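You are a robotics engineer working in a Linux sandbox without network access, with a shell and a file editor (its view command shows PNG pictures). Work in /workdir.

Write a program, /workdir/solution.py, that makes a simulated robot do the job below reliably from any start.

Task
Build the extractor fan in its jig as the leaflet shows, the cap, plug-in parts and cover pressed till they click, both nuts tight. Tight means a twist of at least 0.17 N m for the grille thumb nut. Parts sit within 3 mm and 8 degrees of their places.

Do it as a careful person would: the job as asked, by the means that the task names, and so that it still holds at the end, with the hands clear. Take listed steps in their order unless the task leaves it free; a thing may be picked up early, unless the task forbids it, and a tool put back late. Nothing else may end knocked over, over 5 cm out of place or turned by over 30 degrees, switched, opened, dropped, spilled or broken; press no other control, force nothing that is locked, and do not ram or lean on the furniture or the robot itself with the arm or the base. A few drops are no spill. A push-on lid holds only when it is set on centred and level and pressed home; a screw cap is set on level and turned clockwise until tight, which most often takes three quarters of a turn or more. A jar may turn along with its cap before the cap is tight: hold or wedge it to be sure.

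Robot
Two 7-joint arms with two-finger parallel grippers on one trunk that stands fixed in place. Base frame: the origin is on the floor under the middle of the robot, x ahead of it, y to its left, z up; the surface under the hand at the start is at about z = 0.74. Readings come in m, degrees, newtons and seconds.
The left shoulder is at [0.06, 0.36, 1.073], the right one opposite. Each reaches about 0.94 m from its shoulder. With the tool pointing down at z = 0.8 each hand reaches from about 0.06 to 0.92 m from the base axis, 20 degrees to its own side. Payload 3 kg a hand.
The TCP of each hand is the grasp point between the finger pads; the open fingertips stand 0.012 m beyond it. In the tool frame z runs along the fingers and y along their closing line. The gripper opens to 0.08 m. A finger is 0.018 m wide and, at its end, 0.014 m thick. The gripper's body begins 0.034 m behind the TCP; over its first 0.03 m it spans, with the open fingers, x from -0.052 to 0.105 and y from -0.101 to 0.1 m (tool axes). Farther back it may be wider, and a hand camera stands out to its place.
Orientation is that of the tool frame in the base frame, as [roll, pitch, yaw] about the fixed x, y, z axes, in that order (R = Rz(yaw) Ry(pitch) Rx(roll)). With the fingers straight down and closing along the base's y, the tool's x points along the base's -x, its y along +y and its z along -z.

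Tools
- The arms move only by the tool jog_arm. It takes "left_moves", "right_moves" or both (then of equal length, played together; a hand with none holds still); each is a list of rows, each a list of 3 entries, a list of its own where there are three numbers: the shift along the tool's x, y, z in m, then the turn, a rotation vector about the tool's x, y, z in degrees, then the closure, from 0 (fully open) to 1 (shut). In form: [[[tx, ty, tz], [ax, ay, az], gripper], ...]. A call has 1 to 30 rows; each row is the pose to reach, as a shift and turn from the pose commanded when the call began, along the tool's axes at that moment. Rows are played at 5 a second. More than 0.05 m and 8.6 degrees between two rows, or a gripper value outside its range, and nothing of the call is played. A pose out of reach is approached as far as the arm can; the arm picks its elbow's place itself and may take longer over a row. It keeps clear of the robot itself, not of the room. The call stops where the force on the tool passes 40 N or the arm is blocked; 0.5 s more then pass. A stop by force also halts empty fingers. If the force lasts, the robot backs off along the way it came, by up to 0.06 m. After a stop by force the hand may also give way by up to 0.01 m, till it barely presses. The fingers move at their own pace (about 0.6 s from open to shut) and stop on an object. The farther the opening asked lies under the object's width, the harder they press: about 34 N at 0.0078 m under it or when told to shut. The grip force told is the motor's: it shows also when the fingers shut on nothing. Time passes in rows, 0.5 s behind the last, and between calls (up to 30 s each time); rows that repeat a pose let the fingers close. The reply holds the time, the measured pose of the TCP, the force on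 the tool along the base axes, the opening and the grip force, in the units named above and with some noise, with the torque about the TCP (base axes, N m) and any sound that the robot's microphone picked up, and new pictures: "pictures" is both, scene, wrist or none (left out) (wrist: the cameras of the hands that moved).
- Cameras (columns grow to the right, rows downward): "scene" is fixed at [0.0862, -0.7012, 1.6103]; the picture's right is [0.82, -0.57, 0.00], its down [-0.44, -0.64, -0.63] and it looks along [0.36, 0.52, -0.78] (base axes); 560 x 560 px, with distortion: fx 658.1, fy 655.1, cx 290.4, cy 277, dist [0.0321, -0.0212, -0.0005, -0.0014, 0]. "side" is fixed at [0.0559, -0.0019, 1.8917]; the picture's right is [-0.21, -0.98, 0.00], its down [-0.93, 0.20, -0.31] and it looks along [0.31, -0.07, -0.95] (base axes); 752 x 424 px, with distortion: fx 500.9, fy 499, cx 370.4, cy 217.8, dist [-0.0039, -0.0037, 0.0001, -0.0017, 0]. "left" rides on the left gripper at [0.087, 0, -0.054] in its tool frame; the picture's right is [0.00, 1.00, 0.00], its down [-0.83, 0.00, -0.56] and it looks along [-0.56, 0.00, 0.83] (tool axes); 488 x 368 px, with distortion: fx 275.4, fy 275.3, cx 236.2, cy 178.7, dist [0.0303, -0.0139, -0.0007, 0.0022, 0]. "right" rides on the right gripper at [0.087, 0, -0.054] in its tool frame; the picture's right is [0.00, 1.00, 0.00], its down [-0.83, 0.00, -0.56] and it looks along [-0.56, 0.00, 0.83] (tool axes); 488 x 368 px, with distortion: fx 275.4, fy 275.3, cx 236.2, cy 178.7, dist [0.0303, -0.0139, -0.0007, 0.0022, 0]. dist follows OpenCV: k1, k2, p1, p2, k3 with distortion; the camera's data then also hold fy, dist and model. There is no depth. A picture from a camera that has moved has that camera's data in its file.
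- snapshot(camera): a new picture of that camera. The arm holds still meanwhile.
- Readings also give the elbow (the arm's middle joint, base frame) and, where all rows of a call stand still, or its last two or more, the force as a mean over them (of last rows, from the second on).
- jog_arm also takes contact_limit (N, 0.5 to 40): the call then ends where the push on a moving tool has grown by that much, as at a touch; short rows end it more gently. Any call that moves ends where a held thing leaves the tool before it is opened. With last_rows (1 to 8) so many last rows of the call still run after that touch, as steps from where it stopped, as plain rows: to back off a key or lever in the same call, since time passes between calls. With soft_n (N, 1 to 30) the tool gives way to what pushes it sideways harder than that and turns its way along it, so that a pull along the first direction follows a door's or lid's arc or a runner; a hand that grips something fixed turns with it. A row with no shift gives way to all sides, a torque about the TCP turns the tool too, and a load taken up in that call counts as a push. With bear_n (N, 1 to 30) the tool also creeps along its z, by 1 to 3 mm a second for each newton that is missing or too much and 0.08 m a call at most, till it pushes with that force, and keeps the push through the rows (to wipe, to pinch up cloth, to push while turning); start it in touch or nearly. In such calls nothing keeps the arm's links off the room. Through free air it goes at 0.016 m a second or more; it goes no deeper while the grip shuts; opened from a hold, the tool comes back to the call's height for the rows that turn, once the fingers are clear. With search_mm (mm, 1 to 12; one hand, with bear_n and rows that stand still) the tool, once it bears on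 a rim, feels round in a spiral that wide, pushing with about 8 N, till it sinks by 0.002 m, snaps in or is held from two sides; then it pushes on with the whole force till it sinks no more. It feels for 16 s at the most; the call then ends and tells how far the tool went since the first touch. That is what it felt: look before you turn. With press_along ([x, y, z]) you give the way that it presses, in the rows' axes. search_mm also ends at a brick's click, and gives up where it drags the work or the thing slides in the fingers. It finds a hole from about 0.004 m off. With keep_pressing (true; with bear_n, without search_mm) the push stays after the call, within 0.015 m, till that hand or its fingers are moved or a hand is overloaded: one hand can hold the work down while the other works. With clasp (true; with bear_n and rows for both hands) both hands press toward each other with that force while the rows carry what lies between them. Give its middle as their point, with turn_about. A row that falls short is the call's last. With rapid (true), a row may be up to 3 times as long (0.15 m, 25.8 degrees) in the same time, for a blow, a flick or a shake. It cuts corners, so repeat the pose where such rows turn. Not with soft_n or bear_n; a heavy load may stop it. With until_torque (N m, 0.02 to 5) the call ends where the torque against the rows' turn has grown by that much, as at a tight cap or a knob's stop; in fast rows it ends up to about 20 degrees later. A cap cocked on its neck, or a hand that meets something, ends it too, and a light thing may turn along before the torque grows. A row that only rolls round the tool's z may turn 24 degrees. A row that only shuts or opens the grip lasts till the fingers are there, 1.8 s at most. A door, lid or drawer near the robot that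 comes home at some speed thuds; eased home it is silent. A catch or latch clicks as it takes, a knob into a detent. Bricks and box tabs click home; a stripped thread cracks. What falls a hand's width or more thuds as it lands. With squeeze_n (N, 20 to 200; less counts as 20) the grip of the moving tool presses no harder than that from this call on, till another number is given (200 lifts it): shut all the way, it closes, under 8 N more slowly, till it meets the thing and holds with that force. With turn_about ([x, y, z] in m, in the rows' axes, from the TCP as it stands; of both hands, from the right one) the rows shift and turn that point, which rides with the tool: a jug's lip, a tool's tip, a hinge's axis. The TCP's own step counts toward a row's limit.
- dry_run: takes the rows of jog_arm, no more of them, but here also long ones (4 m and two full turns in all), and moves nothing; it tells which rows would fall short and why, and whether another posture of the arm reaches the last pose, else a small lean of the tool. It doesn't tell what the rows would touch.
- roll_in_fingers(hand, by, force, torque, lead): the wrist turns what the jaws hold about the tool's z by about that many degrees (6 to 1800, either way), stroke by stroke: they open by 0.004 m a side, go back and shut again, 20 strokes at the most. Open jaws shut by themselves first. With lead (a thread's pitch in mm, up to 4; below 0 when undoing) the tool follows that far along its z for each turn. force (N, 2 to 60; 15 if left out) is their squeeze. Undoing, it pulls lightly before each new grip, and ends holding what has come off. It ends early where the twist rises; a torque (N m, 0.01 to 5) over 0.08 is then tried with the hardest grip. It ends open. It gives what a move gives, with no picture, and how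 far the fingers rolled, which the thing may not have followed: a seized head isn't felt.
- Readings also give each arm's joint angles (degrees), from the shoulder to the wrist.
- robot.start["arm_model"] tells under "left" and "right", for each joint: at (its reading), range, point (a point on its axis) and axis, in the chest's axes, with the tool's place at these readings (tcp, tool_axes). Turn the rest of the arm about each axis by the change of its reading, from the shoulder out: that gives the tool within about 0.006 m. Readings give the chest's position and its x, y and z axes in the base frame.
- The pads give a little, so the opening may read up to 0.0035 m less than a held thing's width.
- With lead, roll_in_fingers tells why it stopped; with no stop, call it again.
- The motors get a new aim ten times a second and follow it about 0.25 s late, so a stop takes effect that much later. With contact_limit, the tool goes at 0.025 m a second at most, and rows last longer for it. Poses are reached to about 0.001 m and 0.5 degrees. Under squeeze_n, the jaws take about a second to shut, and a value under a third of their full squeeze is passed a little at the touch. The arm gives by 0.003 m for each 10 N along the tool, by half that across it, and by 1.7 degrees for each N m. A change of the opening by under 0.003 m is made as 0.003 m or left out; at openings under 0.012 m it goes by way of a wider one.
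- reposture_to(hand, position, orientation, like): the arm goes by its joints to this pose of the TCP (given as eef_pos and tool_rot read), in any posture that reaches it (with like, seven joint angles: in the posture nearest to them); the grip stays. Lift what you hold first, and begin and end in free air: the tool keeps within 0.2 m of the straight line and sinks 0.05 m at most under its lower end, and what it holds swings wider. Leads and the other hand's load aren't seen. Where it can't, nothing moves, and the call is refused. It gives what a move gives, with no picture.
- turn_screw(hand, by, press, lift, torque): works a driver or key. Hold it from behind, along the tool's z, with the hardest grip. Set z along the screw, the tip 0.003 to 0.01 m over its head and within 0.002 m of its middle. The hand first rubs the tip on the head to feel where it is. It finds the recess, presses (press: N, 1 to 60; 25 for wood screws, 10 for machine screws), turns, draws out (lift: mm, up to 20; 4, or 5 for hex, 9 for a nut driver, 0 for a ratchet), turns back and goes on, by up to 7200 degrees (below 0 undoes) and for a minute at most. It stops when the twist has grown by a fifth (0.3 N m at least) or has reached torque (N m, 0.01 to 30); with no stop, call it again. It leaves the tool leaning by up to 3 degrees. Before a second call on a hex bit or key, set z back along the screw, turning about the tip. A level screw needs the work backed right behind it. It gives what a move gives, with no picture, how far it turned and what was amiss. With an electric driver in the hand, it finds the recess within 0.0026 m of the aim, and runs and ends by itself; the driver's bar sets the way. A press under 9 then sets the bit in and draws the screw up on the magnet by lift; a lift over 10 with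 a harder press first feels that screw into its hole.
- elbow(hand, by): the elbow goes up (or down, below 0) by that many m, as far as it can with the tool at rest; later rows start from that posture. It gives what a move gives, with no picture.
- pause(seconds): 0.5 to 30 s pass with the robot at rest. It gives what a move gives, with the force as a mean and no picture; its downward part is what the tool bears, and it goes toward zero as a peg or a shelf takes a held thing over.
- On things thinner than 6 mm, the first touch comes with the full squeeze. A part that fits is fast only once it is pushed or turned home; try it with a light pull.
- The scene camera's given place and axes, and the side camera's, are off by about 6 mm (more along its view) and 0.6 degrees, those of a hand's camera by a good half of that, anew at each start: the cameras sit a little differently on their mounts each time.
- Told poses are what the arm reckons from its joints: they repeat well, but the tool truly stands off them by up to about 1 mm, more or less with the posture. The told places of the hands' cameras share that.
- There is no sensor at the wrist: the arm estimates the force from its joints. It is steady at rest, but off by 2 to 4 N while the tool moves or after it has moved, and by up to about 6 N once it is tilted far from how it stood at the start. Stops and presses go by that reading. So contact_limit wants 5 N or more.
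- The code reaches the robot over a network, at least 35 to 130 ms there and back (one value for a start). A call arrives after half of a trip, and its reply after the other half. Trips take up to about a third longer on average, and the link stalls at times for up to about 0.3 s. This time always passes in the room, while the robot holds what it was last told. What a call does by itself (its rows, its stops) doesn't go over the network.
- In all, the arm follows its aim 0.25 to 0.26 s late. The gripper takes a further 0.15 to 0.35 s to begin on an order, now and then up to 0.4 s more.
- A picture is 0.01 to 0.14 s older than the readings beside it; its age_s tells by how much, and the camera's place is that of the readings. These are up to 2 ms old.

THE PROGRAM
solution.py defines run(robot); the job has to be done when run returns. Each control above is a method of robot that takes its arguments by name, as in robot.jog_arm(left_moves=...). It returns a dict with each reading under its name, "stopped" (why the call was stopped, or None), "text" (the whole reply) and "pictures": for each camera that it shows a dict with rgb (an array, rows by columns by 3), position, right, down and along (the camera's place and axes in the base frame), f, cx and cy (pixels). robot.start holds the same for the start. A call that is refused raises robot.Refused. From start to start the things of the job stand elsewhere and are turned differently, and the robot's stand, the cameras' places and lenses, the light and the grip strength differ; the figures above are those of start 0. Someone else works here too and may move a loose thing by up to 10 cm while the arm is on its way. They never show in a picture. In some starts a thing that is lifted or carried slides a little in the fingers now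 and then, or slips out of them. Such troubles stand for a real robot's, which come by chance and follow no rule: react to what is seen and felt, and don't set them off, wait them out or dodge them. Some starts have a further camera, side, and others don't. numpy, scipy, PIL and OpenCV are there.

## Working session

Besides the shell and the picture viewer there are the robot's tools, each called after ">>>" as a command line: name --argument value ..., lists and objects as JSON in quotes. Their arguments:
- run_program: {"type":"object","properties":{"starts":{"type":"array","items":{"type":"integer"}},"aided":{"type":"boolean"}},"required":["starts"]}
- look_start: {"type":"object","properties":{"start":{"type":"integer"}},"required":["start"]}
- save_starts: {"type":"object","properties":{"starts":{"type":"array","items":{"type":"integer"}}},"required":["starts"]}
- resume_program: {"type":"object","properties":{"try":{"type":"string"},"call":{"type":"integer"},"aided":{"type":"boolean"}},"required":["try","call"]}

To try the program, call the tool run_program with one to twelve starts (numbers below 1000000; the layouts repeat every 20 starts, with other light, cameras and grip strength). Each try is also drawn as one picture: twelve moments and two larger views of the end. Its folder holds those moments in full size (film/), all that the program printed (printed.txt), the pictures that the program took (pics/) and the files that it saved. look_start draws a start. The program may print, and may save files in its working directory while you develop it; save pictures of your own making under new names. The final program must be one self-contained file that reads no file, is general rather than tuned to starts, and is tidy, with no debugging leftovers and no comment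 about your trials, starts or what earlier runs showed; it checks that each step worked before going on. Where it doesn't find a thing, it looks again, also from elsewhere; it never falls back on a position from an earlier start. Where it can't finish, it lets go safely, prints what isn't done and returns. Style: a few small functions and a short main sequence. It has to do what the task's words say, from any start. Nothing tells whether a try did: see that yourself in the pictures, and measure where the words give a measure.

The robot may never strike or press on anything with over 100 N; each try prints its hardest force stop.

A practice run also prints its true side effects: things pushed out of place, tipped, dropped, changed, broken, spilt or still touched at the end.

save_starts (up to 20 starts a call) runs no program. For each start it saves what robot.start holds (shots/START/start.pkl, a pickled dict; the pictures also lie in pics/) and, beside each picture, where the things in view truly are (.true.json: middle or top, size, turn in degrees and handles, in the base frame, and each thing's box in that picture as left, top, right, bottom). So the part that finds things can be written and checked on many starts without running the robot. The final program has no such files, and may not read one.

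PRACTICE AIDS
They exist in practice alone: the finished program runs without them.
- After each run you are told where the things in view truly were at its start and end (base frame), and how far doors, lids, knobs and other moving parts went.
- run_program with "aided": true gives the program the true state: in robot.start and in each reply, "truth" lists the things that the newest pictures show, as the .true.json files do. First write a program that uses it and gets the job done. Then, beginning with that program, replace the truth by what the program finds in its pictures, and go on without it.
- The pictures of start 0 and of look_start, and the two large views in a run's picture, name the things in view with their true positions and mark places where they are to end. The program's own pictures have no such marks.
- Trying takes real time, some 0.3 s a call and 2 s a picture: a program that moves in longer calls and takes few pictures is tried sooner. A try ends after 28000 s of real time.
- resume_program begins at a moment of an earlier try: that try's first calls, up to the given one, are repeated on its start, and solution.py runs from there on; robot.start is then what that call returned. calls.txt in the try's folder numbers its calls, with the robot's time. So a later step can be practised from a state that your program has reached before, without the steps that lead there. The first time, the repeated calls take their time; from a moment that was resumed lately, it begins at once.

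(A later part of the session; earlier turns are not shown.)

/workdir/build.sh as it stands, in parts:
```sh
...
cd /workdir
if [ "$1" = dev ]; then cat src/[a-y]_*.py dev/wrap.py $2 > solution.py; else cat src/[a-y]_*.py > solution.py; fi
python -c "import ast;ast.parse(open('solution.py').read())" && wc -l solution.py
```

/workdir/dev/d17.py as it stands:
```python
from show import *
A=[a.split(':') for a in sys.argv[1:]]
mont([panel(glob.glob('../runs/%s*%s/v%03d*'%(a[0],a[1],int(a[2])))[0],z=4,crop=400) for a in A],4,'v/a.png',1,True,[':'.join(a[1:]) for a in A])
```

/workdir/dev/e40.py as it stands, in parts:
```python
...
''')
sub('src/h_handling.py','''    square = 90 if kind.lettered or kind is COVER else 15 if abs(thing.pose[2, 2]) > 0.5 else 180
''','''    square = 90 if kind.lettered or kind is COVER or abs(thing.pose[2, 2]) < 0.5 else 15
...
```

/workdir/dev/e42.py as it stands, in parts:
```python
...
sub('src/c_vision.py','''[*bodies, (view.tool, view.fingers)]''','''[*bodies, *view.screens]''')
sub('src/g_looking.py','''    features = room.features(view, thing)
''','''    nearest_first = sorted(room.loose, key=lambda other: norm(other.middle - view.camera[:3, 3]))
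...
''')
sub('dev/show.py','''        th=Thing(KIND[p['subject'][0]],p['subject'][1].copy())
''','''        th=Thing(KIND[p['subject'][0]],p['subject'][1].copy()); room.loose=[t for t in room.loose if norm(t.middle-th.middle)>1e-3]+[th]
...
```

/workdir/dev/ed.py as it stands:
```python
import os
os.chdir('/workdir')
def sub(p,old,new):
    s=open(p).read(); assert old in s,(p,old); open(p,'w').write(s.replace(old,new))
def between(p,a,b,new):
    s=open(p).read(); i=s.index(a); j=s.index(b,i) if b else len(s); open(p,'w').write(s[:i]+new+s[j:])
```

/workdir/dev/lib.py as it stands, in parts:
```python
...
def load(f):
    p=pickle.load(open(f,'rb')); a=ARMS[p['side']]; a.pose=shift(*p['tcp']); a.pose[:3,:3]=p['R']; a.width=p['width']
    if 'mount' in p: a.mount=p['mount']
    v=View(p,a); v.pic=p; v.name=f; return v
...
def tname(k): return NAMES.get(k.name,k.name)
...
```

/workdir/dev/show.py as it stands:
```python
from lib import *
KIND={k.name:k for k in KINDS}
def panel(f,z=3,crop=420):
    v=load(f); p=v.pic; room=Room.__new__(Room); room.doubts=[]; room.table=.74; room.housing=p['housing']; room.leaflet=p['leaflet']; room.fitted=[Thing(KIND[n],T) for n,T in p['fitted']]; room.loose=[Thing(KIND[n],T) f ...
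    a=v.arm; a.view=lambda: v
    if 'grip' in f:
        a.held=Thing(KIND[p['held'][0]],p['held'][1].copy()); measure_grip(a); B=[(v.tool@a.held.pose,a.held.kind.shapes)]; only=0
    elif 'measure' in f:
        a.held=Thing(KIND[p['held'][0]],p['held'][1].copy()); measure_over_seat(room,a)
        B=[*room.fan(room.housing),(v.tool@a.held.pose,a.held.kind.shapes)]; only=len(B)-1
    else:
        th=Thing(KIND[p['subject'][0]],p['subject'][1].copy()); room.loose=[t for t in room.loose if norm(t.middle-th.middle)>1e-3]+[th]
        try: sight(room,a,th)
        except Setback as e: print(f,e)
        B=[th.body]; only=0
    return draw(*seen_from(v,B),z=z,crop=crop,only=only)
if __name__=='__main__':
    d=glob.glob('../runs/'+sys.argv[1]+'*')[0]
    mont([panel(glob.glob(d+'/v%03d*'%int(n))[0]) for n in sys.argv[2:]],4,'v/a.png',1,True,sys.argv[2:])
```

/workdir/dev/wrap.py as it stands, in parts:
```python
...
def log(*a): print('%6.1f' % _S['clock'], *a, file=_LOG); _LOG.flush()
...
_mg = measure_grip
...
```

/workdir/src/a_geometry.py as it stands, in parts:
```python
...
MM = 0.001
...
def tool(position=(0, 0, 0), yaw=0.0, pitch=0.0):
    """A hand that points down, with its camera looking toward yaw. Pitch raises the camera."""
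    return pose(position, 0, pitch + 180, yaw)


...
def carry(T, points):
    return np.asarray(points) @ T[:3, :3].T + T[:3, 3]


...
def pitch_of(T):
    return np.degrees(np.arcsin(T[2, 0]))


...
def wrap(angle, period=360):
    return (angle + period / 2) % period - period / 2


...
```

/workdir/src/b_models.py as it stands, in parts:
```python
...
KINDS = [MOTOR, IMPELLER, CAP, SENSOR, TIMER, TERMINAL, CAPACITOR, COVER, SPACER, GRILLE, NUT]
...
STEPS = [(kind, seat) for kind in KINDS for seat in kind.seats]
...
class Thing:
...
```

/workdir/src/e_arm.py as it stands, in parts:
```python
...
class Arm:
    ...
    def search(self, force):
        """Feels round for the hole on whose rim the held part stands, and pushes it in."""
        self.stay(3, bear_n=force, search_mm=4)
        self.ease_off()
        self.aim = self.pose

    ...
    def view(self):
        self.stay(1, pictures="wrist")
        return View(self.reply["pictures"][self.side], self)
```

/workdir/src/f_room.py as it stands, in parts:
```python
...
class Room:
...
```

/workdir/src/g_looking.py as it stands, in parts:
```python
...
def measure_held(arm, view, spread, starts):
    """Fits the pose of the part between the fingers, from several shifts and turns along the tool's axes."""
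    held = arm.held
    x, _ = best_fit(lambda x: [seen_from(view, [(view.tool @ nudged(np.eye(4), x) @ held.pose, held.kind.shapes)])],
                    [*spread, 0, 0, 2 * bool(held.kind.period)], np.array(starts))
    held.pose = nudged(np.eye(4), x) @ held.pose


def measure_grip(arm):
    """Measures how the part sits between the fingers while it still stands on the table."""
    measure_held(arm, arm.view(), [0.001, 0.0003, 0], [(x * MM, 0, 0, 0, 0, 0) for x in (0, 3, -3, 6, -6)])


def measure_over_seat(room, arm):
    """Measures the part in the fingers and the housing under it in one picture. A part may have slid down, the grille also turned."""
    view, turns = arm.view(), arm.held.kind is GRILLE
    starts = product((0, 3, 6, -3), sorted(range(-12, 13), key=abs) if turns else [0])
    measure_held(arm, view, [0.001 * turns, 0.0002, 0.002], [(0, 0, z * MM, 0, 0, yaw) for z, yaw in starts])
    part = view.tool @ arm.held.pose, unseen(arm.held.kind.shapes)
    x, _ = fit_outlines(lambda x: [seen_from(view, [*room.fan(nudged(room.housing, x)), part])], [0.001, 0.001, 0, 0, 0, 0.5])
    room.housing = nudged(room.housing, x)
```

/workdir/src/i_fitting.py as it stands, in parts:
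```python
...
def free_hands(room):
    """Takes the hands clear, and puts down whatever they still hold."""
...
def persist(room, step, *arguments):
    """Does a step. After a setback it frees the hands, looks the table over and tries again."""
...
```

```bash
cd /workdir && grep -nE "timer|SETBACK" runs/031_start154/log.txt | grep -v STOCK | cut -c1-200 | head -40; T=$(grep "SIGHT v048" runs/031_start154/log.txt | awk '{print $1}'); awk -v t=$T '$1>=t && $1<t+75' runs/031_start154/log.txt | grep -E "set_in|shove|search" | cut -c1-135 | head -50
```

```text
241: 358.5 PART timer module
251: 364.0 SIGHT v041 timer module like 0.73 n 1 hits [0.75 0.75] up 0 moved [-0.01  0.09] err [0.8 0.5 0. ] yaw -68.0 tilt 90
256: 369.0 GRIP v042 timer module [-0.06  0.01  0.64] hit 0.47 err [ 1.   0.2 -0. ] yaw -68.0 tilt 90
267: 386.3 SIGHT v043 timer module like 0.59 n 13 hits [0.68 0.72] up 0 moved [ 0.38 -0.52] err [ 1.1 -0.5  0. ] yaw -90.0 tilt 90
271: 393.0 SIGHT v044 timer module like 0.26 n 13 hits [0.95 0.93] up 0 moved [-0.9   0.23] err [ 0.2 -0.3  0. ] yaw -90.0 tilt 90
272: 393.0 LETTER v044 timer module up 0 0.196
278: 405.2 SIGHT v045 timer module like 0.56 n 13 hits [0.7  0.72] up 0 moved [ 1.06 -0.35] err [ 1.2 -0.6  0. ] yaw -90.0 tilt 90
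279: 405.2 LETTER v045 timer module up 0 0.186
286: 416.2 SIGHT v046 timer module like 0.36 n 13 hits [0.56 0.35] up -0 moved [-0.86  0.45] err [ 0.4 -0.2  0. ] yaw -90.0 tilt 90
287: 416.2 LETTER v046 timer module up -0 3.244
292: 422.4 GRIP v047 timer module [-0.8 -0.   0.1] hit 0.58 err [ 1.1 -0.3  0.4] yaw -90.0 tilt 90
303: 436.8 SIGHT v048 timer module like 0.34 n 13 hits [0.45 0.02] up 1 moved [ 2.05 -0.81] err [ 1.9 -0.7  0. ] yaw -120.0 tilt 0
304: 436.8 LETTER v048 timer module up 1 2.663
309: 442.8 GRIP v049 timer module [-7.36  0.    0.16] hit 0.4 err [ 8.4 -5.2  0. ] yaw -120.0 tilt 0
314: 449.1 HAND v050 timer module housing [-0.16 -0.48  0.    0.12] held [ 0.   -0.    0.13  0.    0.   -0.01] hits 0.82 0.37 err [ 9.9 -0.2 -0.4] yaw -90.0 tilt 0
325: 481.6 HAND v051 timer module housing [-0.89 -0.22  0.   -0.33] held [ 0.   -0.   -2.91  0.    0.   -0.22] hits 0.8 0.48 err [12.  -0.2 -2. ] yaw -90.0 tilt 16
337: 517.2 HAND v052 timer module housing [-0.06 -0.1   0.   -0.01] held [ 0.   -0.   -2.51  0.    0.    0.05] hits 0.67 0.5 err [12.7 -0.4 -0.5] yaw -90.0 tilt 19
348: 551.9 SETBACK Setback the timer module would not go in
389: 622.4 PART timer module
396: 640.7 SIGHT v065 timer module like 0.85 n 1 hits [0.67 0.62] up 0 moved [-0.77 -1.23] err [ 1.6 -0.6  0. ] yaw -90.0 tilt 90
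397: 640.7 LETTER v065 timer module up 0 0.182
405: 653.8 SIGHT v066 timer module like 0.81 n 1 hits [0.64 0.53] up -0 moved [1.71 0.03] err [ 3.3 -0.5  0. ] yaw -90.0 tilt 90
406: 653.8 LETTER v066 timer module up -0 0.217
411: 659.3 SIGHT v067 timer module like 0.49 n 13 hits [0.58 0.6 ] up 0 moved [-1.84 -0.  ] err [ 1.5 -0.5  0. ] yaw -90.0 tilt 90
420: 666.6 SIGHT v068 timer module like 0.84 n 1 hits [0.99 0.93] up 0 moved [0.29 0.32] err [ 1.8 -0.2  0. ] yaw -90.0 tilt 90
425: 671.6 GRIP v069 timer module [ 0.54  0.01 -0.33] hit 0.47 err [ 1.2 -0.2 -0. ] yaw -90.0 tilt 90
440: 696.1 SIGHT v070 timer module like 0.57 n 13 hits [0.98 0.98] up -0 moved [-0.25 -0.67] err [ 0.6 -0.4  0. ] yaw -60.0 tilt 90
441: 696.1 LETTER v070 timer module up -0 2.388
446: 702.3 GRIP v071 timer module [ 2.87  0.   -0.21] hit 0.65 err [ 2.7  1.7 -1.4] yaw -60.0 tilt 90
458: 721.5 SIGHT v072 timer module like 0.86 n 1 hits [0.95 0.95] up 1 moved [-0.08 -1.67] err [1.1 0.1 0. ] yaw -30.0 tilt 0
459: 721.5 LETTER v072 timer module up 1 3.332
464: 726.3 GRIP v073 timer module [ 0.05 -0.13 -0.05] hit 0.85 err [1.3 0.9 0. ] yaw -30.0 tilt 0
469: 733.2 HAND v074 timer module housing [ 0.23 -0.01  0.    0.08] held [ 0.    0.06 -0.21  0.    0.   -0.11] hits 0.88 0.93 err [ 1.5 -0.1 -0.1] yaw -90.0 tilt 0
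484: 761.4 HOME timer module clicked True
580: 897.4 SETBACK Setback the wiring cover is not where it was
 447.6    . l follow<route<set_in          [494.  -19.6 880.2] [-180.0, 0.1, -179.9] w23.2 F [0.7, 0.0, -0.2] miss [-0.2 -0.5 -1.1] q [
 450.2    . l follow<go<set_in             [494.2 -19.9 848.6] [-180.0, 0.1, -179.3] w23.2 F [0.9, -1.3, -0.5] miss [ 0.  -0.2 -0.3] q 
 451.5    . l feel<set_in                  [494.5 -20.1 845.1] [-180.0, 0.1, -179.3] w23.2 F [0.8, -1.2, 0.4] miss [ 0.3 -0.4 11.7] q [
 468.7    . l stay<search<set_in           [492.4 -20.5 844.6] [-179.9, 0.1, 179.7] w23.2 F [-1.9, -0.3, 8.5] miss [-1.8 -0.8 -0.5] q [
 470.9    . l stay<ease_off<search         [493.4 -19.6 844.5] [179.8, 0.3, -179.5] w23.2 F [0.4, 0.2, 0.9] miss [-0.8  0.1 -0.6] q [ 5
 473.0    . l stay<bear<set_in             [497.1 -19.8 842. ] [-179.8, 0.2, -179.4] w23.4 F [-0.2, 4.3, 26.5] miss [ 3.7 -0.2 -2.5] q 
 475.2    . l stay<bear<set_in             [498.8 -20.1 839.8] [-179.7, 0.4, -179.4] w23.4 F [5.2, 2.6, 28.0] miss [ 5.4 -0.5 -4.7] q [
 477.4    . l stay<bear<set_in             [498.9 -20.1 839.7] [-179.7, 0.3, -179.4] w23.4 F [3.5, 2.8, 28.6] miss [ 5.5 -0.5 -4.8] q [
 479.5    . l stay<ease_off<set_in         [494.6 -19.  840.7] [179.9, 0.1, -179.4] w23.4 F [3.7, 0.4, 0.6] miss [ 1.2  0.6 -3.8] q [ 5
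 480.9    . l follow<go<set_in             [494.7 -19.5 854.9] [179.9, 0.0, -179.6] w23.4 F [0.9, -0.2, -1.8] miss [ 0.5  0.2 -1. ] q [
 482.9    . l follow<go<set_in             [493.2 -19.1 844.8] [179.8, -0.1, -180.0] w23.4 F [-0.7, 0.9, -0.2] miss [ 0.3  0.5 -1.2] q 
 484.3    . l feel<set_in                  [493.8 -18.9 840.7] [179.8, -0.1, -180.0] w23.4 F [-0.3, 1.0, -0.8] miss [ 0.9  0.7 10.2] q 
 501.4    . l stay<search<set_in           [487.  -13.8 837.1] [179.4, -2.7, 180.0] w23.6 F [4.9, -0.3, 9.2] miss [-5.9  5.8 -3.6] q [ 
 503.6    . l stay<ease_off<search         [484.9 -14.3 838.7] [179.2, -2.8, 179.9] w23.6 F [0.9, -2.3, 0.9] miss [-8.   5.3 -2. ] q [ 
 505.8    . l stay<bear<set_in             [486.  -14.8 837.3] [179.5, -2.9, 179.6] w23.6 F [-3.8, 4.8, 28.8] miss [ 1.1 -0.5 -1.4] q [
 508.0    . l stay<bear<set_in             [487.  -14.7 836.9] [179.5, -2.8, 179.6] w23.6 F [-2.4, 4.9, 32.1] miss [ 2.1 -0.4 -1.8] q [
 510.1    . l stay<ease_off<shove          [484.6 -14.  837.7] [179.4, -2.8, 179.7] w23.6 F [1.7, -0.4, 2.9] miss [-0.3  0.3 -1. ] q [ 
```

```bash
cd /workdir/dev && OMP_NUM_THREADS=1 python d17.py 031:154:46 031:154:47 031:154:48 031:154:49 031:154:50 031:154:51 031:154:52 031:154:66
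```

```text
(no output)
```

View /workdir/dev/v/a.png

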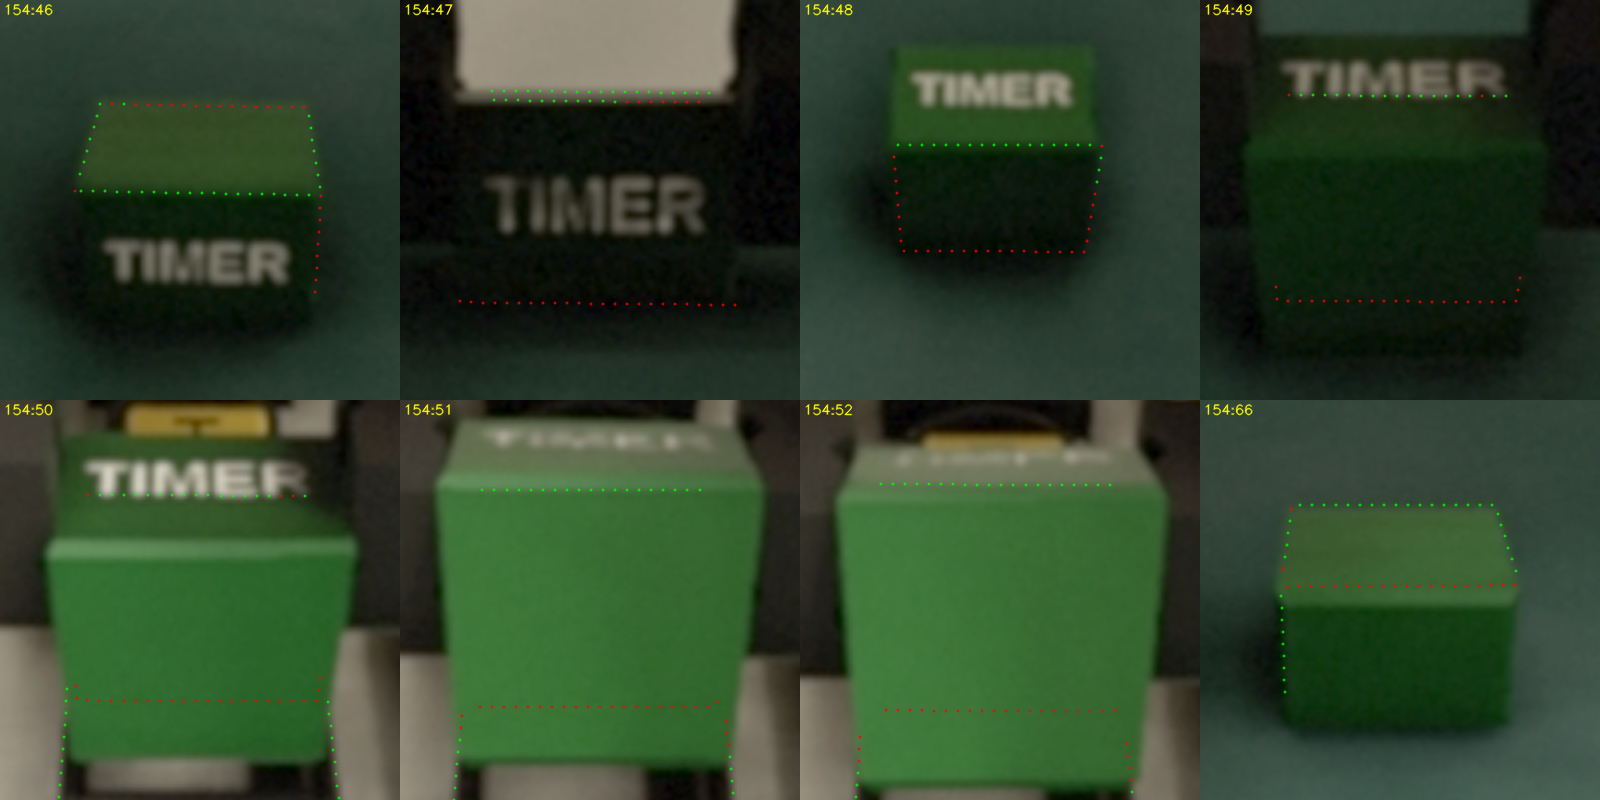

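```bash
cd /workdir && python - <<'E'
import re,glob,numpy as np
R=[]
for d in sorted(glob.glob('runs/02[789]_start*')+glob.glob('runs/03[01]_start*')):
    prev=None
    for l in open(d+'/log.txt'):
        m=re.search(r'SIGHT (v\d+) (.*) like.* up (\S+) .*err \[(.*?)\] yaw \S+ tilt (\S+)',l)
        if m: prev=(np.hypot(*np.array(m[4].split(),float)[:2]),m[3])
        m=re.search(r'GRIP (v\d+) (.*?) \[(.*?)\] hit (\S+) err \[(.*?)\] yaw \S+ tilt (\S+)',l)
        if m: R.append((d[5:],m[1],m[2],float(m[3].split()[0]),float(m[4]),np.hypot(*np.array(m[5].split(),float)[:2]),prev))
print(len(R),np.percentile([r[5] for r in R],[50,90,99]))
for r in R:
    if abs(r[3])>2.5 or r[5]>3: print(r[0],r[1],r[2],'x %.1f hit %.2f err %.1f'%r[3:6],'sight err %.1f up %s'%r[6])
E
```

```text
729 [1.         2.28078917 5.31175623]
027_start122 v089 shaft cap x -0.4 hit 0.50 err 443.5 sight err 443.4 up 1
027_start122 v092 damp sensor x -2.1 hit 0.73 err 3.4 sight err 1.4 up -0
027_start122 v109 damp sensor x -3.0 hit 0.90 err 2.6 sight err 0.2 up 1
027_start122 v115 timer module x -0.3 hit 0.70 err 3.9 sight err 4.0 up -0
027_start122 v135 timer module x 2.1 hit 0.38 err 3.7 sight err 2.0 up -0
027_start122 v137 timer module x 1.1 hit 0.60 err 3.6 sight err 2.1 up -0
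027_start122 v147 terminal block x -7.6 hit 0.90 err 8.1 sight err 2.7 up -0
027_start122 v192 spacer x 3.8 hit 0.54 err 4.6 sight err 1.6 up -0
027_start122 v201 thumb nut x -4.0 hit 0.50 err 12.5 sight err 9.0 up -1
027_start123 v064 shaft cap x -4.0 hit 0.31 err 7.9 sight err 4.0 up 1
027_start123 v158 terminal block x -4.3 hit 0.49 err 0.7 sight err 0.4 up 0
027_start124 v114 terminal block x -1.4 hit 0.90 err 3.1 sight err 1.8 up -0
027_start125 v090 shaft cap x -7.2 hit 0.35 err 3.9 sight err 4.3 up 1
027_start125 v125 timer module x 2.5 hit 0.61 err 3.2 sight err 2.1 up 0
027_start127 v080 damp sensor x -1.1 hit 0.67 err 3.0 sight err 2.1 up 0
028_start129 v031 damp sensor x -3.0 hit 1.00 err 3.8 sight err 1.2 up 0
028_start130 v041 terminal block x -3.4 hit 0.65 err 1.3 sight err 1.6 up -0
028_start131 v033 timer module x -4.6 hit 0.82 err 4.4 sight err 1.3 up -0
028_start132 v075 terminal block x -4.5 hit 0.62 err 1.9 sight err 2.2 up 0
028_start134 v028 damp sensor x -1.6 hit 1.00 err 3.2 sight err 1.8 up -0
028_start134 v042 terminal block x -6.9 hit 0.78 err 3.5 sight err 2.2 up 0
030_start138 v036 damp sensor x -5.2 hit 0.73 err 3.3 sight err 1.1 up -0
030_start138 v041 timer module x 0.9 hit 0.97 err 3.0 sight err 2.2 up -0
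030_start138 v047 terminal block x -4.3 hit 0.57 err 3.6 sight err 1.2 up -0
030_start140 v035 damp sensor x 5.9 hit 0.14 err 2.8 sight err 1.5 up 0
030_start140 v044 timer module x -6.2 hit 0.37 err 5.6 sight err 0.7 up 0
030_start141 v052 terminal block x 0.8 hit 0.51 err 3.1 sight err 2.0 up 0
030_start143 v048 terminal block x 0.3 hit 0.12 err 3.7 sight err 0.3 up 0
030_start144 v032 shaft cap x -0.8 hit 0.41 err 3.5 sight err 2.7 up 1
030_start146 v038 damp sensor x -6.6 hit 0.73 err 7.0 sight err 1.9 up -0
030_start147 v096 capacitor x -0.3 hit 0.82 err 3.3 sight err 2.2 up 0
030_start147 v100 capacitor x -0.9 hit 0.67 err 4.3 sight err 2.4 up 1
031_start148 v052 terminal block x -6.6 hit 1.00 err 3.7 sight err 2.0 up -0
031_start148 v068 spacer x 2.7 hit 0.70 err 1.8 sight err 1.5 up 1
031_start149 v143 terminal block x 0.8 hit 0.90 err 3.2 sight err 2.5 up -0
031_start150 v090 thumb nut x -1.6 hit 0.51 err 3.4 sight err 1.8 up 1
031_start151 v097 spacer x 2.6 hit 0.66 err 3.0 sight err 0.4 up 1
031_start153 v053 damp sensor x -4.5 hit 1.00 err 6.4 sight err 2.5 up 0
031_start153 v069 terminal block x -4.9 hit 0.53 err 3.1 sight err 2.8 up -0
031_start153 v071 terminal block x -1.8 hit 1.00 err 3.5 sight err 2.5 up -0
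031_start154 v049 timer module x -7.4 hit 0.40 err 9.9 sight err 2.0 up 1
031_start154 v071 timer module x 2.9 hit 0.65 err 3.2 sight err 0.7 up -0
031_start155 v067 terminal block x -0.7 hit 1.00 err 4.0 sight err 3.8 up -0
031_start158 v036 damp sensor x -2.8 hit 1.00 err 1.6 sight err 1.1 up -0
```

```bash
cd /workdir/dev && cat > d41.py <<'E'
from show import *
import multiprocessing as mp
cv2.setNumThreads(1)
OPT=[None,(0,),(0,1.5,-1.5),(0,3,-3),(0,3,-3,6,-6)]
def one(f):
    v=load(f); p=v.pic; a=v.arm; k=KIND[p['held'][0]]
    th=Thing(k,v.tool@p['held'][1])
    if not th.upright or abs(pitch_of(v.tool))>3: return None
    c=[t for t in p['truth'] or [] if t['name']==tname(k)]
    if not c: return None
    t=min(c,key=lambda t:norm(th.middle-t['centre'])); out=[]
    for o in OPT:
        a.held=Thing(k,p['held'][1].copy())
        if o: measure_held(a,v,[0.001,0.0003,0],[(x*MM,0,0,0,0,0) for x in o])
        out.append((a.held.middle-carry(inv(v.tool),t['centre']))[0]*1e3)
    return f[8:26],k.name,out
if __name__=='__main__':
    fs=[f for a in sys.argv[1:] for f in sorted(glob.glob('../runs/%s*/v*measure_grip.pkl'%a))]
    with mp.Pool(2) as p: R=[r for r in p.map(one,fs) if r and abs(r[2][0])<20]
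    for k in KINDS:
        E=np.array([r[2] for r in R if r[1]==k.name]); print('%-15s'%k.name,len(E),'mean',E.mean(0),'rms',np.sqrt((E**2).mean(0)),'max',np.abs(E).max(0))
E
time OMP_NUM_THREADS=1 python d41.py 027 028 030 031
```

```text
motor           39 mean [0.75 0.97 0.96 0.97 0.97] rms [1.03 1.21 1.19 1.21 1.21] max [2.05 2.19 2.02 2.19 2.19]
impeller        35 mean [0.41 0.35 0.28 0.28 0.28] rms [1.02 1.08 1.18 1.18 1.18] max [2.43 2.27 2.78 2.86 2.86]
shaft cap       39 mean [-0.14 -0.25 -0.16 -0.26 -0.42] rms [1.12 1.22 1.25 1.68 1.75] max [3.88 3.87 3.87 7.88 7.88]
damp sensor     43 mean [-0.5  -0.68 -0.68 -0.68 -0.68] rms [0.9  1.04 1.04 1.04 1.04] max [2.27 2.92 2.92 2.92 2.92]
timer module    44 mean [-0.29 -0.48 -0.44 -0.48 -0.85] rms [0.92 1.12 1.04 1.12 2.36] max [2.48 2.77 2.7  2.77 9.97]
terminal block  41 mean [-0.42 -0.66 -0.55 -0.55 -0.55] rms [0.86 0.95 0.79 0.79 0.79] max [2.4  3.32 1.45 1.45 1.45]
capacitor       42 mean [-0.4  -0.67 -0.66 -0.67 -0.67] rms [0.87 1.11 1.1  1.11 1.11] max [3.34 4.22 4.22 4.22 4.22]
wiring cover    35 mean [0.09 0.1  0.03 0.1  0.1 ] rms [0.63 0.72 0.59 0.72 0.72] max [1.49 1.98 1.42 1.98 1.98]
spacer          63 mean [-0.11 -0.48 -0.39 -0.39 -0.39] rms [0.65 0.83 0.9  0.92 0.92] max [1.4  2.19 2.66 2.85 2.85]
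grille          31 mean [-0.2  -0.23 -0.23 -0.23 -0.23] rms [0.8  0.75 0.75 0.75 0.75] max [2.47 1.8  1.8  1.8  1.8 ]
thumb nut       62 mean [-0.06 -0.33 -0.31 -0.33 -0.33] rms [0.59 0.83 0.8  0.83 0.83] max [1.78 3.4  3.4  3.4  3.4 ]
real	0m18.604s
user	0m34.854s
sys	0m0.278s
```

```bash
cd /workdir/dev && cat > e43.py <<'E'
from ed import *
between('src/g_looking.py','def measure_grip(','def measure_over_seat(','''def measure_grip(arm, play):
    """Measures how the part sits between the fingers, which may have shifted it by so much, while it still rests on the table."""
    measure_held(arm, arm.view(), [0.001, 0.0003, 0], [(x * play, 0, 0, 0, 0, 0) for x in (0, 0.5, -0.5, 1, -1)])


''')
sub('src/h_handling.py','''    measure_grip(arm)
''','''    measure_grip(arm, 1.5 * MM if to_fit else 6 * MM)
''')
sub('dev/wrap.py','''def measure_grip(arm):
    r = _mg(arm);''','''def measure_grip(arm, *a):
    r = _mg(arm, *a);''')
sub('dev/show.py','measure_grip(a);','measure_grip(a,.006);')
E
python e43.py; ls x*.py; cat x3.py; cat ../build.sh; awk '{ if ($0 ~ /121[0-9]\./) print }' ../runs/031_start149/calls.txt | cut -c1-120 | head -8
```

```text
x1.py
x2.py
x3.py
x4.py
x5.py


# ======== fault injection: each chosen part is dropped once ========
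_set_in = set_in
def set_in(room, arm, fitted):
    rng, kind = _S['rng'], arm.held.kind
    log('FETCHED', kind.name, _err(arm.held, arm.pose))
    if kind in _S['drop']:
        _S['drop'].remove(kind)
        h = rng.uniform(0.04, 0.12)
        arm.go(shift(z=h) @ arm.aim)
        arm.held = None; arm.opening = arm.width + 0.012
        d = rng.normal(size=2) * 0.02
        arm.play(arm.path(shift(*d, 0.03) @ arm.aim, 0.015) + [shift(*d, 0.03) @ arm.aim] * 2)
        arm.view()
        log('DROP', kind.name, 'from %.0f' % (h * 1000), [(t['centre'], t['tilt']) for t in _S['truth'] if t['name'] == _NAMES.get(kind.name, kind.name)])
        raise Setback('dropped on purpose')
    return _set_in(room, arm, fitted)

def run(robot):
    room = Room(robot)
    _S['rng'] = rng = np.random.default_rng(int(robot.start['right_eef_pos'][0] * 1e4))
    _S['drop'] = [k for k in KINDS if rng.random() < (0.35 if k.lettered or k in (IMPELLER, GRILLE) else 0.8)]
    try:
        persist(room, first_survey); persist(room, clear_round_jig)
        for kind, seat in STEPS:
            try: persist(room, fit_part, kind, seat)
            except Stuck as e:
                print('FAILED', kind.name, e); log('FAILED', kind.name, e)
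                with suppress(Setback): free_hands(room)
                room.fitted.append(Thing(kind, seat))
                if kind is MOTOR or kind is SPACER: break
        free_hands(room)
    except Exception: log('CRASH', _tb.format_exc()); raise
#!/bin/sh
cd /workdir
if [ "$1" = dev ]; then cat src/[a-y]_*.py dev/wrap.py $2 > solution.py; else cat src/[a-y]_*.py > solution.py; fi
python -c "import ast;ast.parse(open('solution.py').read())" && wc -l solution.py
669 1210.2 s jog_arm
670 1212.4 s jog_arm
671 1213.4 s jog_arm
672 1214.9 s jog_arm
673 1219.5 s jog_arm
```

```bash
cd /workdir && cat > dev/x6.py <<'E'


# ======== resume with the first steps done ========
def run(robot):
    room = Room(robot); N = 6
    room.fitted = [Thing(*s) for s in STEPS[:N]]
    try:
        persist(room, first_survey)
        for kind, seat in STEPS[N:N + 2]: persist(room, fit_part, kind, seat)
        free_hands(room)
    except Exception: log('CRASH', _tb.format_exc()); raise
E
./build.sh dev dev/x6.py
```

```text
1497 solution.py
```

>>> resume_program --try "031_start149" --call 671 --aided true

```text
start 149: the program ran to its end; ended at 1669 s after 262 calls; force stops 1, the hardest at 40 N; side effects: none; picture: runs/032_start149/film.png
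truly, at the start (base frame, m): fan motor middle [0.397, 0.22, 0.775], turned 67.0 degrees; fan impeller middle [0.452, 0.118, 0.753], turned 171.0 degrees; capacitor middle [0.569, -0.192, 0.753], turned 17.0 degrees; grille spacer middle [0.569, -0.283, 0.755], turned 48.0 degrees; grille spacer middle [0.507, -0.382, 0.755], turned -70.0 degrees; fan grille middle [0.524, 0.314, 0.749], turned -48.0 degrees; shaft cap middle [0.726, -0.095, 0.747], turned 61.0 degrees; timer module middle [0.787, -0.413, 0.748], turned -169.0 degrees; damp sensor middle [0.711, -0.317, 0.748], turned -140.0 degrees; terminal block middle [0.42, 0.004, 0.747], turned -25.0 degrees; wiring cover middle [0.517, -0.267, 0.756], turned -4.0 degrees; grille thumb nut middle [0.463, -0.166, 0.747], turned 121.0 degrees; grille thumb nut middle [0.429, -0.351, 0.747], turned -158.0 degrees; fan housing middle [0.595, -0.05, 0.807], turned -90.0 degrees
truly, at the end (base frame, m): fan motor middle [0.596, -0.024, 0.797], turned 35.0 degrees; fan impeller middle [0.595, -0.024, 0.81], turned 178.0 degrees; grille spacer middle [0.569, -0.283, 0.755], turned 48.0 degrees; grille spacer middle [0.507, -0.382, 0.755], turned -70.0 degrees; fan grille middle [0.524, 0.314, 0.749], turned -48.0 degrees; shaft cap middle [0.596, -0.024, 0.83], turned 52.0 degrees; timer module middle [0.551, -0.119, 0.825], turned -91.0 degrees; damp sensor middle [0.58, -0.118, 0.825], turned -178.0 degrees; terminal block middle [0.641, -0.118, 0.825], turned 91.0 degrees; wiring cover middle [0.596, -0.118, 0.829], turned -90.0 degrees; grille thumb nut middle [0.672, -0.3, 0.747], turned 106.0 degrees; grille thumb nut middle [0.429, -0.351, 0.747], turned -158.0 degrees
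Trying again: the capacitor slipped out of the fingers.
```

```bash
cd /workdir; grep -E "PART|SETBACK|SIGHT|GRIP|HOME|END|PLAN (way|make|set_down|fetch)|HAND" runs/032_start149/log.txt | cut -c1-170 | head -60
```

```text
1339.2 PART capacitor
1339.2 PLAN fetch 2 None None 
1339.2 PLAN way_aside 64 None None 
1339.2 PLAN way_aside 4480 None None 
1339.2 PLAN way_aside 384 right [ 463.09 -165.66  756.88] twist -56 pitch -10 ease 1.00 bonus -0.02 
1353.0 SIGHT v025 thumb nut like 0.69 n 15 hits [0.98 0.97] up 1 moved [-0.78 -0.7 ] err [ 0.2 -0.1  0. ] yaw 121.0 tilt 0
1359.9 GRIP v026 thumb nut [-0.58 -0.32  0.  ] hit 0.71 err [ 0.8 -0.3  0.1] yaw 121.0 tilt 0
1359.9 PLAN set_down 618 right [ 670.76 -299.68  756.7 ] twist -51 pitch -10 ease 1.00 bonus 0.00 
1370.3 PLAN fetch 2 None None 
1370.3 PLAN way_aside 64 None None 
1370.3 PLAN way_aside 4480 None None 
1370.3 PLAN way_aside 32 right [ 515.03 -267.74  767.  ] twist 32 pitch -0 ease 1.00 bonus 0.00 
1377.6 SIGHT v027 wiring cover like 0.71 n 1 hits [1. 1.] up 1 moved [-0.19  0.06] err [-0.2 -0.7 -0. ] yaw -2.0 tilt 0
1383.2 GRIP v028 wiring cover [-0.05 -0.25  0.28] hit 0.7 err [ 0.2 -0.6 -0. ] yaw -2.0 tilt 0
1383.2 PLAN set_down 623 right [ 599.94 -443.61  767.2 ] twist 24 pitch -0 ease 1.00 bonus -0.00 
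1393.0 PLAN fetch 2 None None 
1393.0 PLAN way_aside 64 None None 
1393.0 PLAN way_aside 4480 right [ 541.76 -185.69  760.39] twist 23 pitch -30 ease 1.00 bonus -0.49 
1401.0 SIGHT v029 capacitor like 0.83 n 15 hits [0.87 0.88] up 0 moved [-1.17  0.22] err [-0.2  0.1  0. ] yaw 109.0 tilt 90
1407.5 GRIP v030 capacitor [-0.84  0.16  0.  ] hit 0.93 err [-0.3  0.8  0.4] yaw 109.0 tilt 90
1407.5 PLAN set_down 314 right [ 523.59 -571.96  759.51] twist 40 pitch -30 ease 1.00 bonus 3.24 
1420.0 PLAN fetch 2 right [ 521.13 -563.    756.5 ] twist -27 pitch -30 ease 1.00 bonus 0.00 
1425.4 SIGHT v031 capacitor like 0.52 n 15 hits [0.93 0.28] up 0 moved [-0.02 -2.1 ] err [ 0.4 -0.9  0. ] yaw 83.0 tilt 90
1431.8 GRIP v032 capacitor [-0.88 -0.38  0.  ] hit 0.9 err [ 0.1 -0.1  0.4] yaw 83.0 tilt 90
1431.8 PLAN set_down 278 right [ 531.42 -569.17  763.59] twist -81 pitch 52 ease 1.00 bonus 0.00 
1444.2 PLAN fetch 96 right [ 528.9  -565.61  767.  ] twist -66 pitch -0 ease 1.00 bonus -0.00 then ease 1.00 twist -69
1448.3 SIGHT v033 capacitor like 0.78 n 15 hits [0.92 0.92] up 1 moved [ 0.94 -1.16] err [-0.2 -0.8  0.7] yaw 79.0 tilt 0
1454.6 GRIP v034 capacitor [-0.63 -0.11  0.  ] hit 0.72 err [ 0.3 -1.2 -0.3] yaw 79.0 tilt 0
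1459.0 SETBACK Setback the capacitor slipped out of the fingers
1520.2 PART capacitor
1520.2 PLAN fetch 2 None None 
1520.2 PLAN way_aside 64 None None 
1535.2 PLAN way_aside 4480 right [ 632.41 -193.61  757.39] twist 27 pitch -30 ease 1.00 bonus -0.35 
1541.2 SIGHT v047 capacitor like 0.50 n 15 hits [0.97 0.31] up 0 moved [-2.13 -1.21] err [ 0.6 -0.3  0. ] yaw -9.0 tilt 90
1547.9 GRIP v048 capacitor [-0.87  0.01  0.  ] hit 0.27 err [ 0.6 -1.5  0.4] yaw 6.0 tilt 90
1547.9 PLAN set_down 309 right [ 672.01 -549.01  757.08] twist 62 pitch -30 ease 1.00 bonus 3.28 
1558.8 PLAN fetch 2 right [ 670.76 -547.22  756.5 ] twist 46 pitch -30 ease 1.00 bonus 0.00 
1560.9 SIGHT v049 capacitor like 0.55 n 15 hits [0.54 0.15] up 0 moved [0.55 3.2 ] err [ 0.3 -0.   0. ] yaw 0.0 tilt 90
1560.9 PLAN fetch 2 right [ 673.34 -544.3   756.5 ] twist 62 pitch -30 ease 1.00 bonus 0.00 
1564.4 SIGHT v050 capacitor like 0.40 n 15 hits [0.96 0.95] up 0 moved [-0.09  0.36] err [0.2 0.4 0. ] yaw 0.0 tilt 90
1570.6 GRIP v051 capacitor [-0.83 -0.22  0.  ] hit 0.78 err [-0.1  1.1  0.4] yaw 0.0 tilt 90
1570.6 PLAN set_down 243 right [ 530.88 -568.55  762.96] twist -81 pitch 52 ease 1.00 bonus -0.02 
1585.7 PLAN fetch 96 right [ 528.99 -565.78  767.  ] twist -67 pitch -0 ease 1.00 bonus -0.00 then ease 1.00 twist -69
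1589.8 SIGHT v052 capacitor like 0.77 n 15 hits [0.91 0.92] up 1 moved [ 0.64 -0.15] err [-0.4 -0.9  0.7] yaw -127.0 tilt 0
1596.0 GRIP v053 capacitor [-0.64 -0.15  0.  ] hit 0.72 err [ 0.8 -0.7 -0.3] yaw -127.0 tilt 0
1602.5 HAND v054 capacitor housing [-0.16 -0.11  0.   -0.08] held [0.   0.02 0.12 0.   0.   0.  ] hits 0.99 0.58 err [ 1.2 -0.5  0.6] yaw -82.0 tilt 0
1625.0 HOME capacitor clicked False
1625.0 PART wiring cover
1625.0 PLAN fetch 8 right [ 600.5  -444.26  767.  ] twist 23 pitch -0 ease 1.00 bonus -0.00 then ease 1.00 twist -69
1631.1 SIGHT v055 wiring cover like 0.94 n 1 hits [1. 1.] up 1 moved [-0.32 -0.06] err [ 0.2 -0.3  0. ] yaw -30.0 tilt 0
1636.1 GRIP v056 wiring cover [ 0.1  -0.46 -0.01] hit 0.68 err [ 0.6 -0.7  0. ] yaw -30.0 tilt 0
1641.7 HAND v057 wiring cover housing [ 0.47  0.42  0.   -0.01] held [ 0.    0.09 -2.09  0.    0.    0.01] hits 1.0 0.74 err [ 0.1 -0.5  1.9] yaw -90.0 tilt 0
1665.3 HOME wiring cover clicked True
```

```bash
cd /workdir && ./build.sh dev
```

```text
1486 solution.py
```

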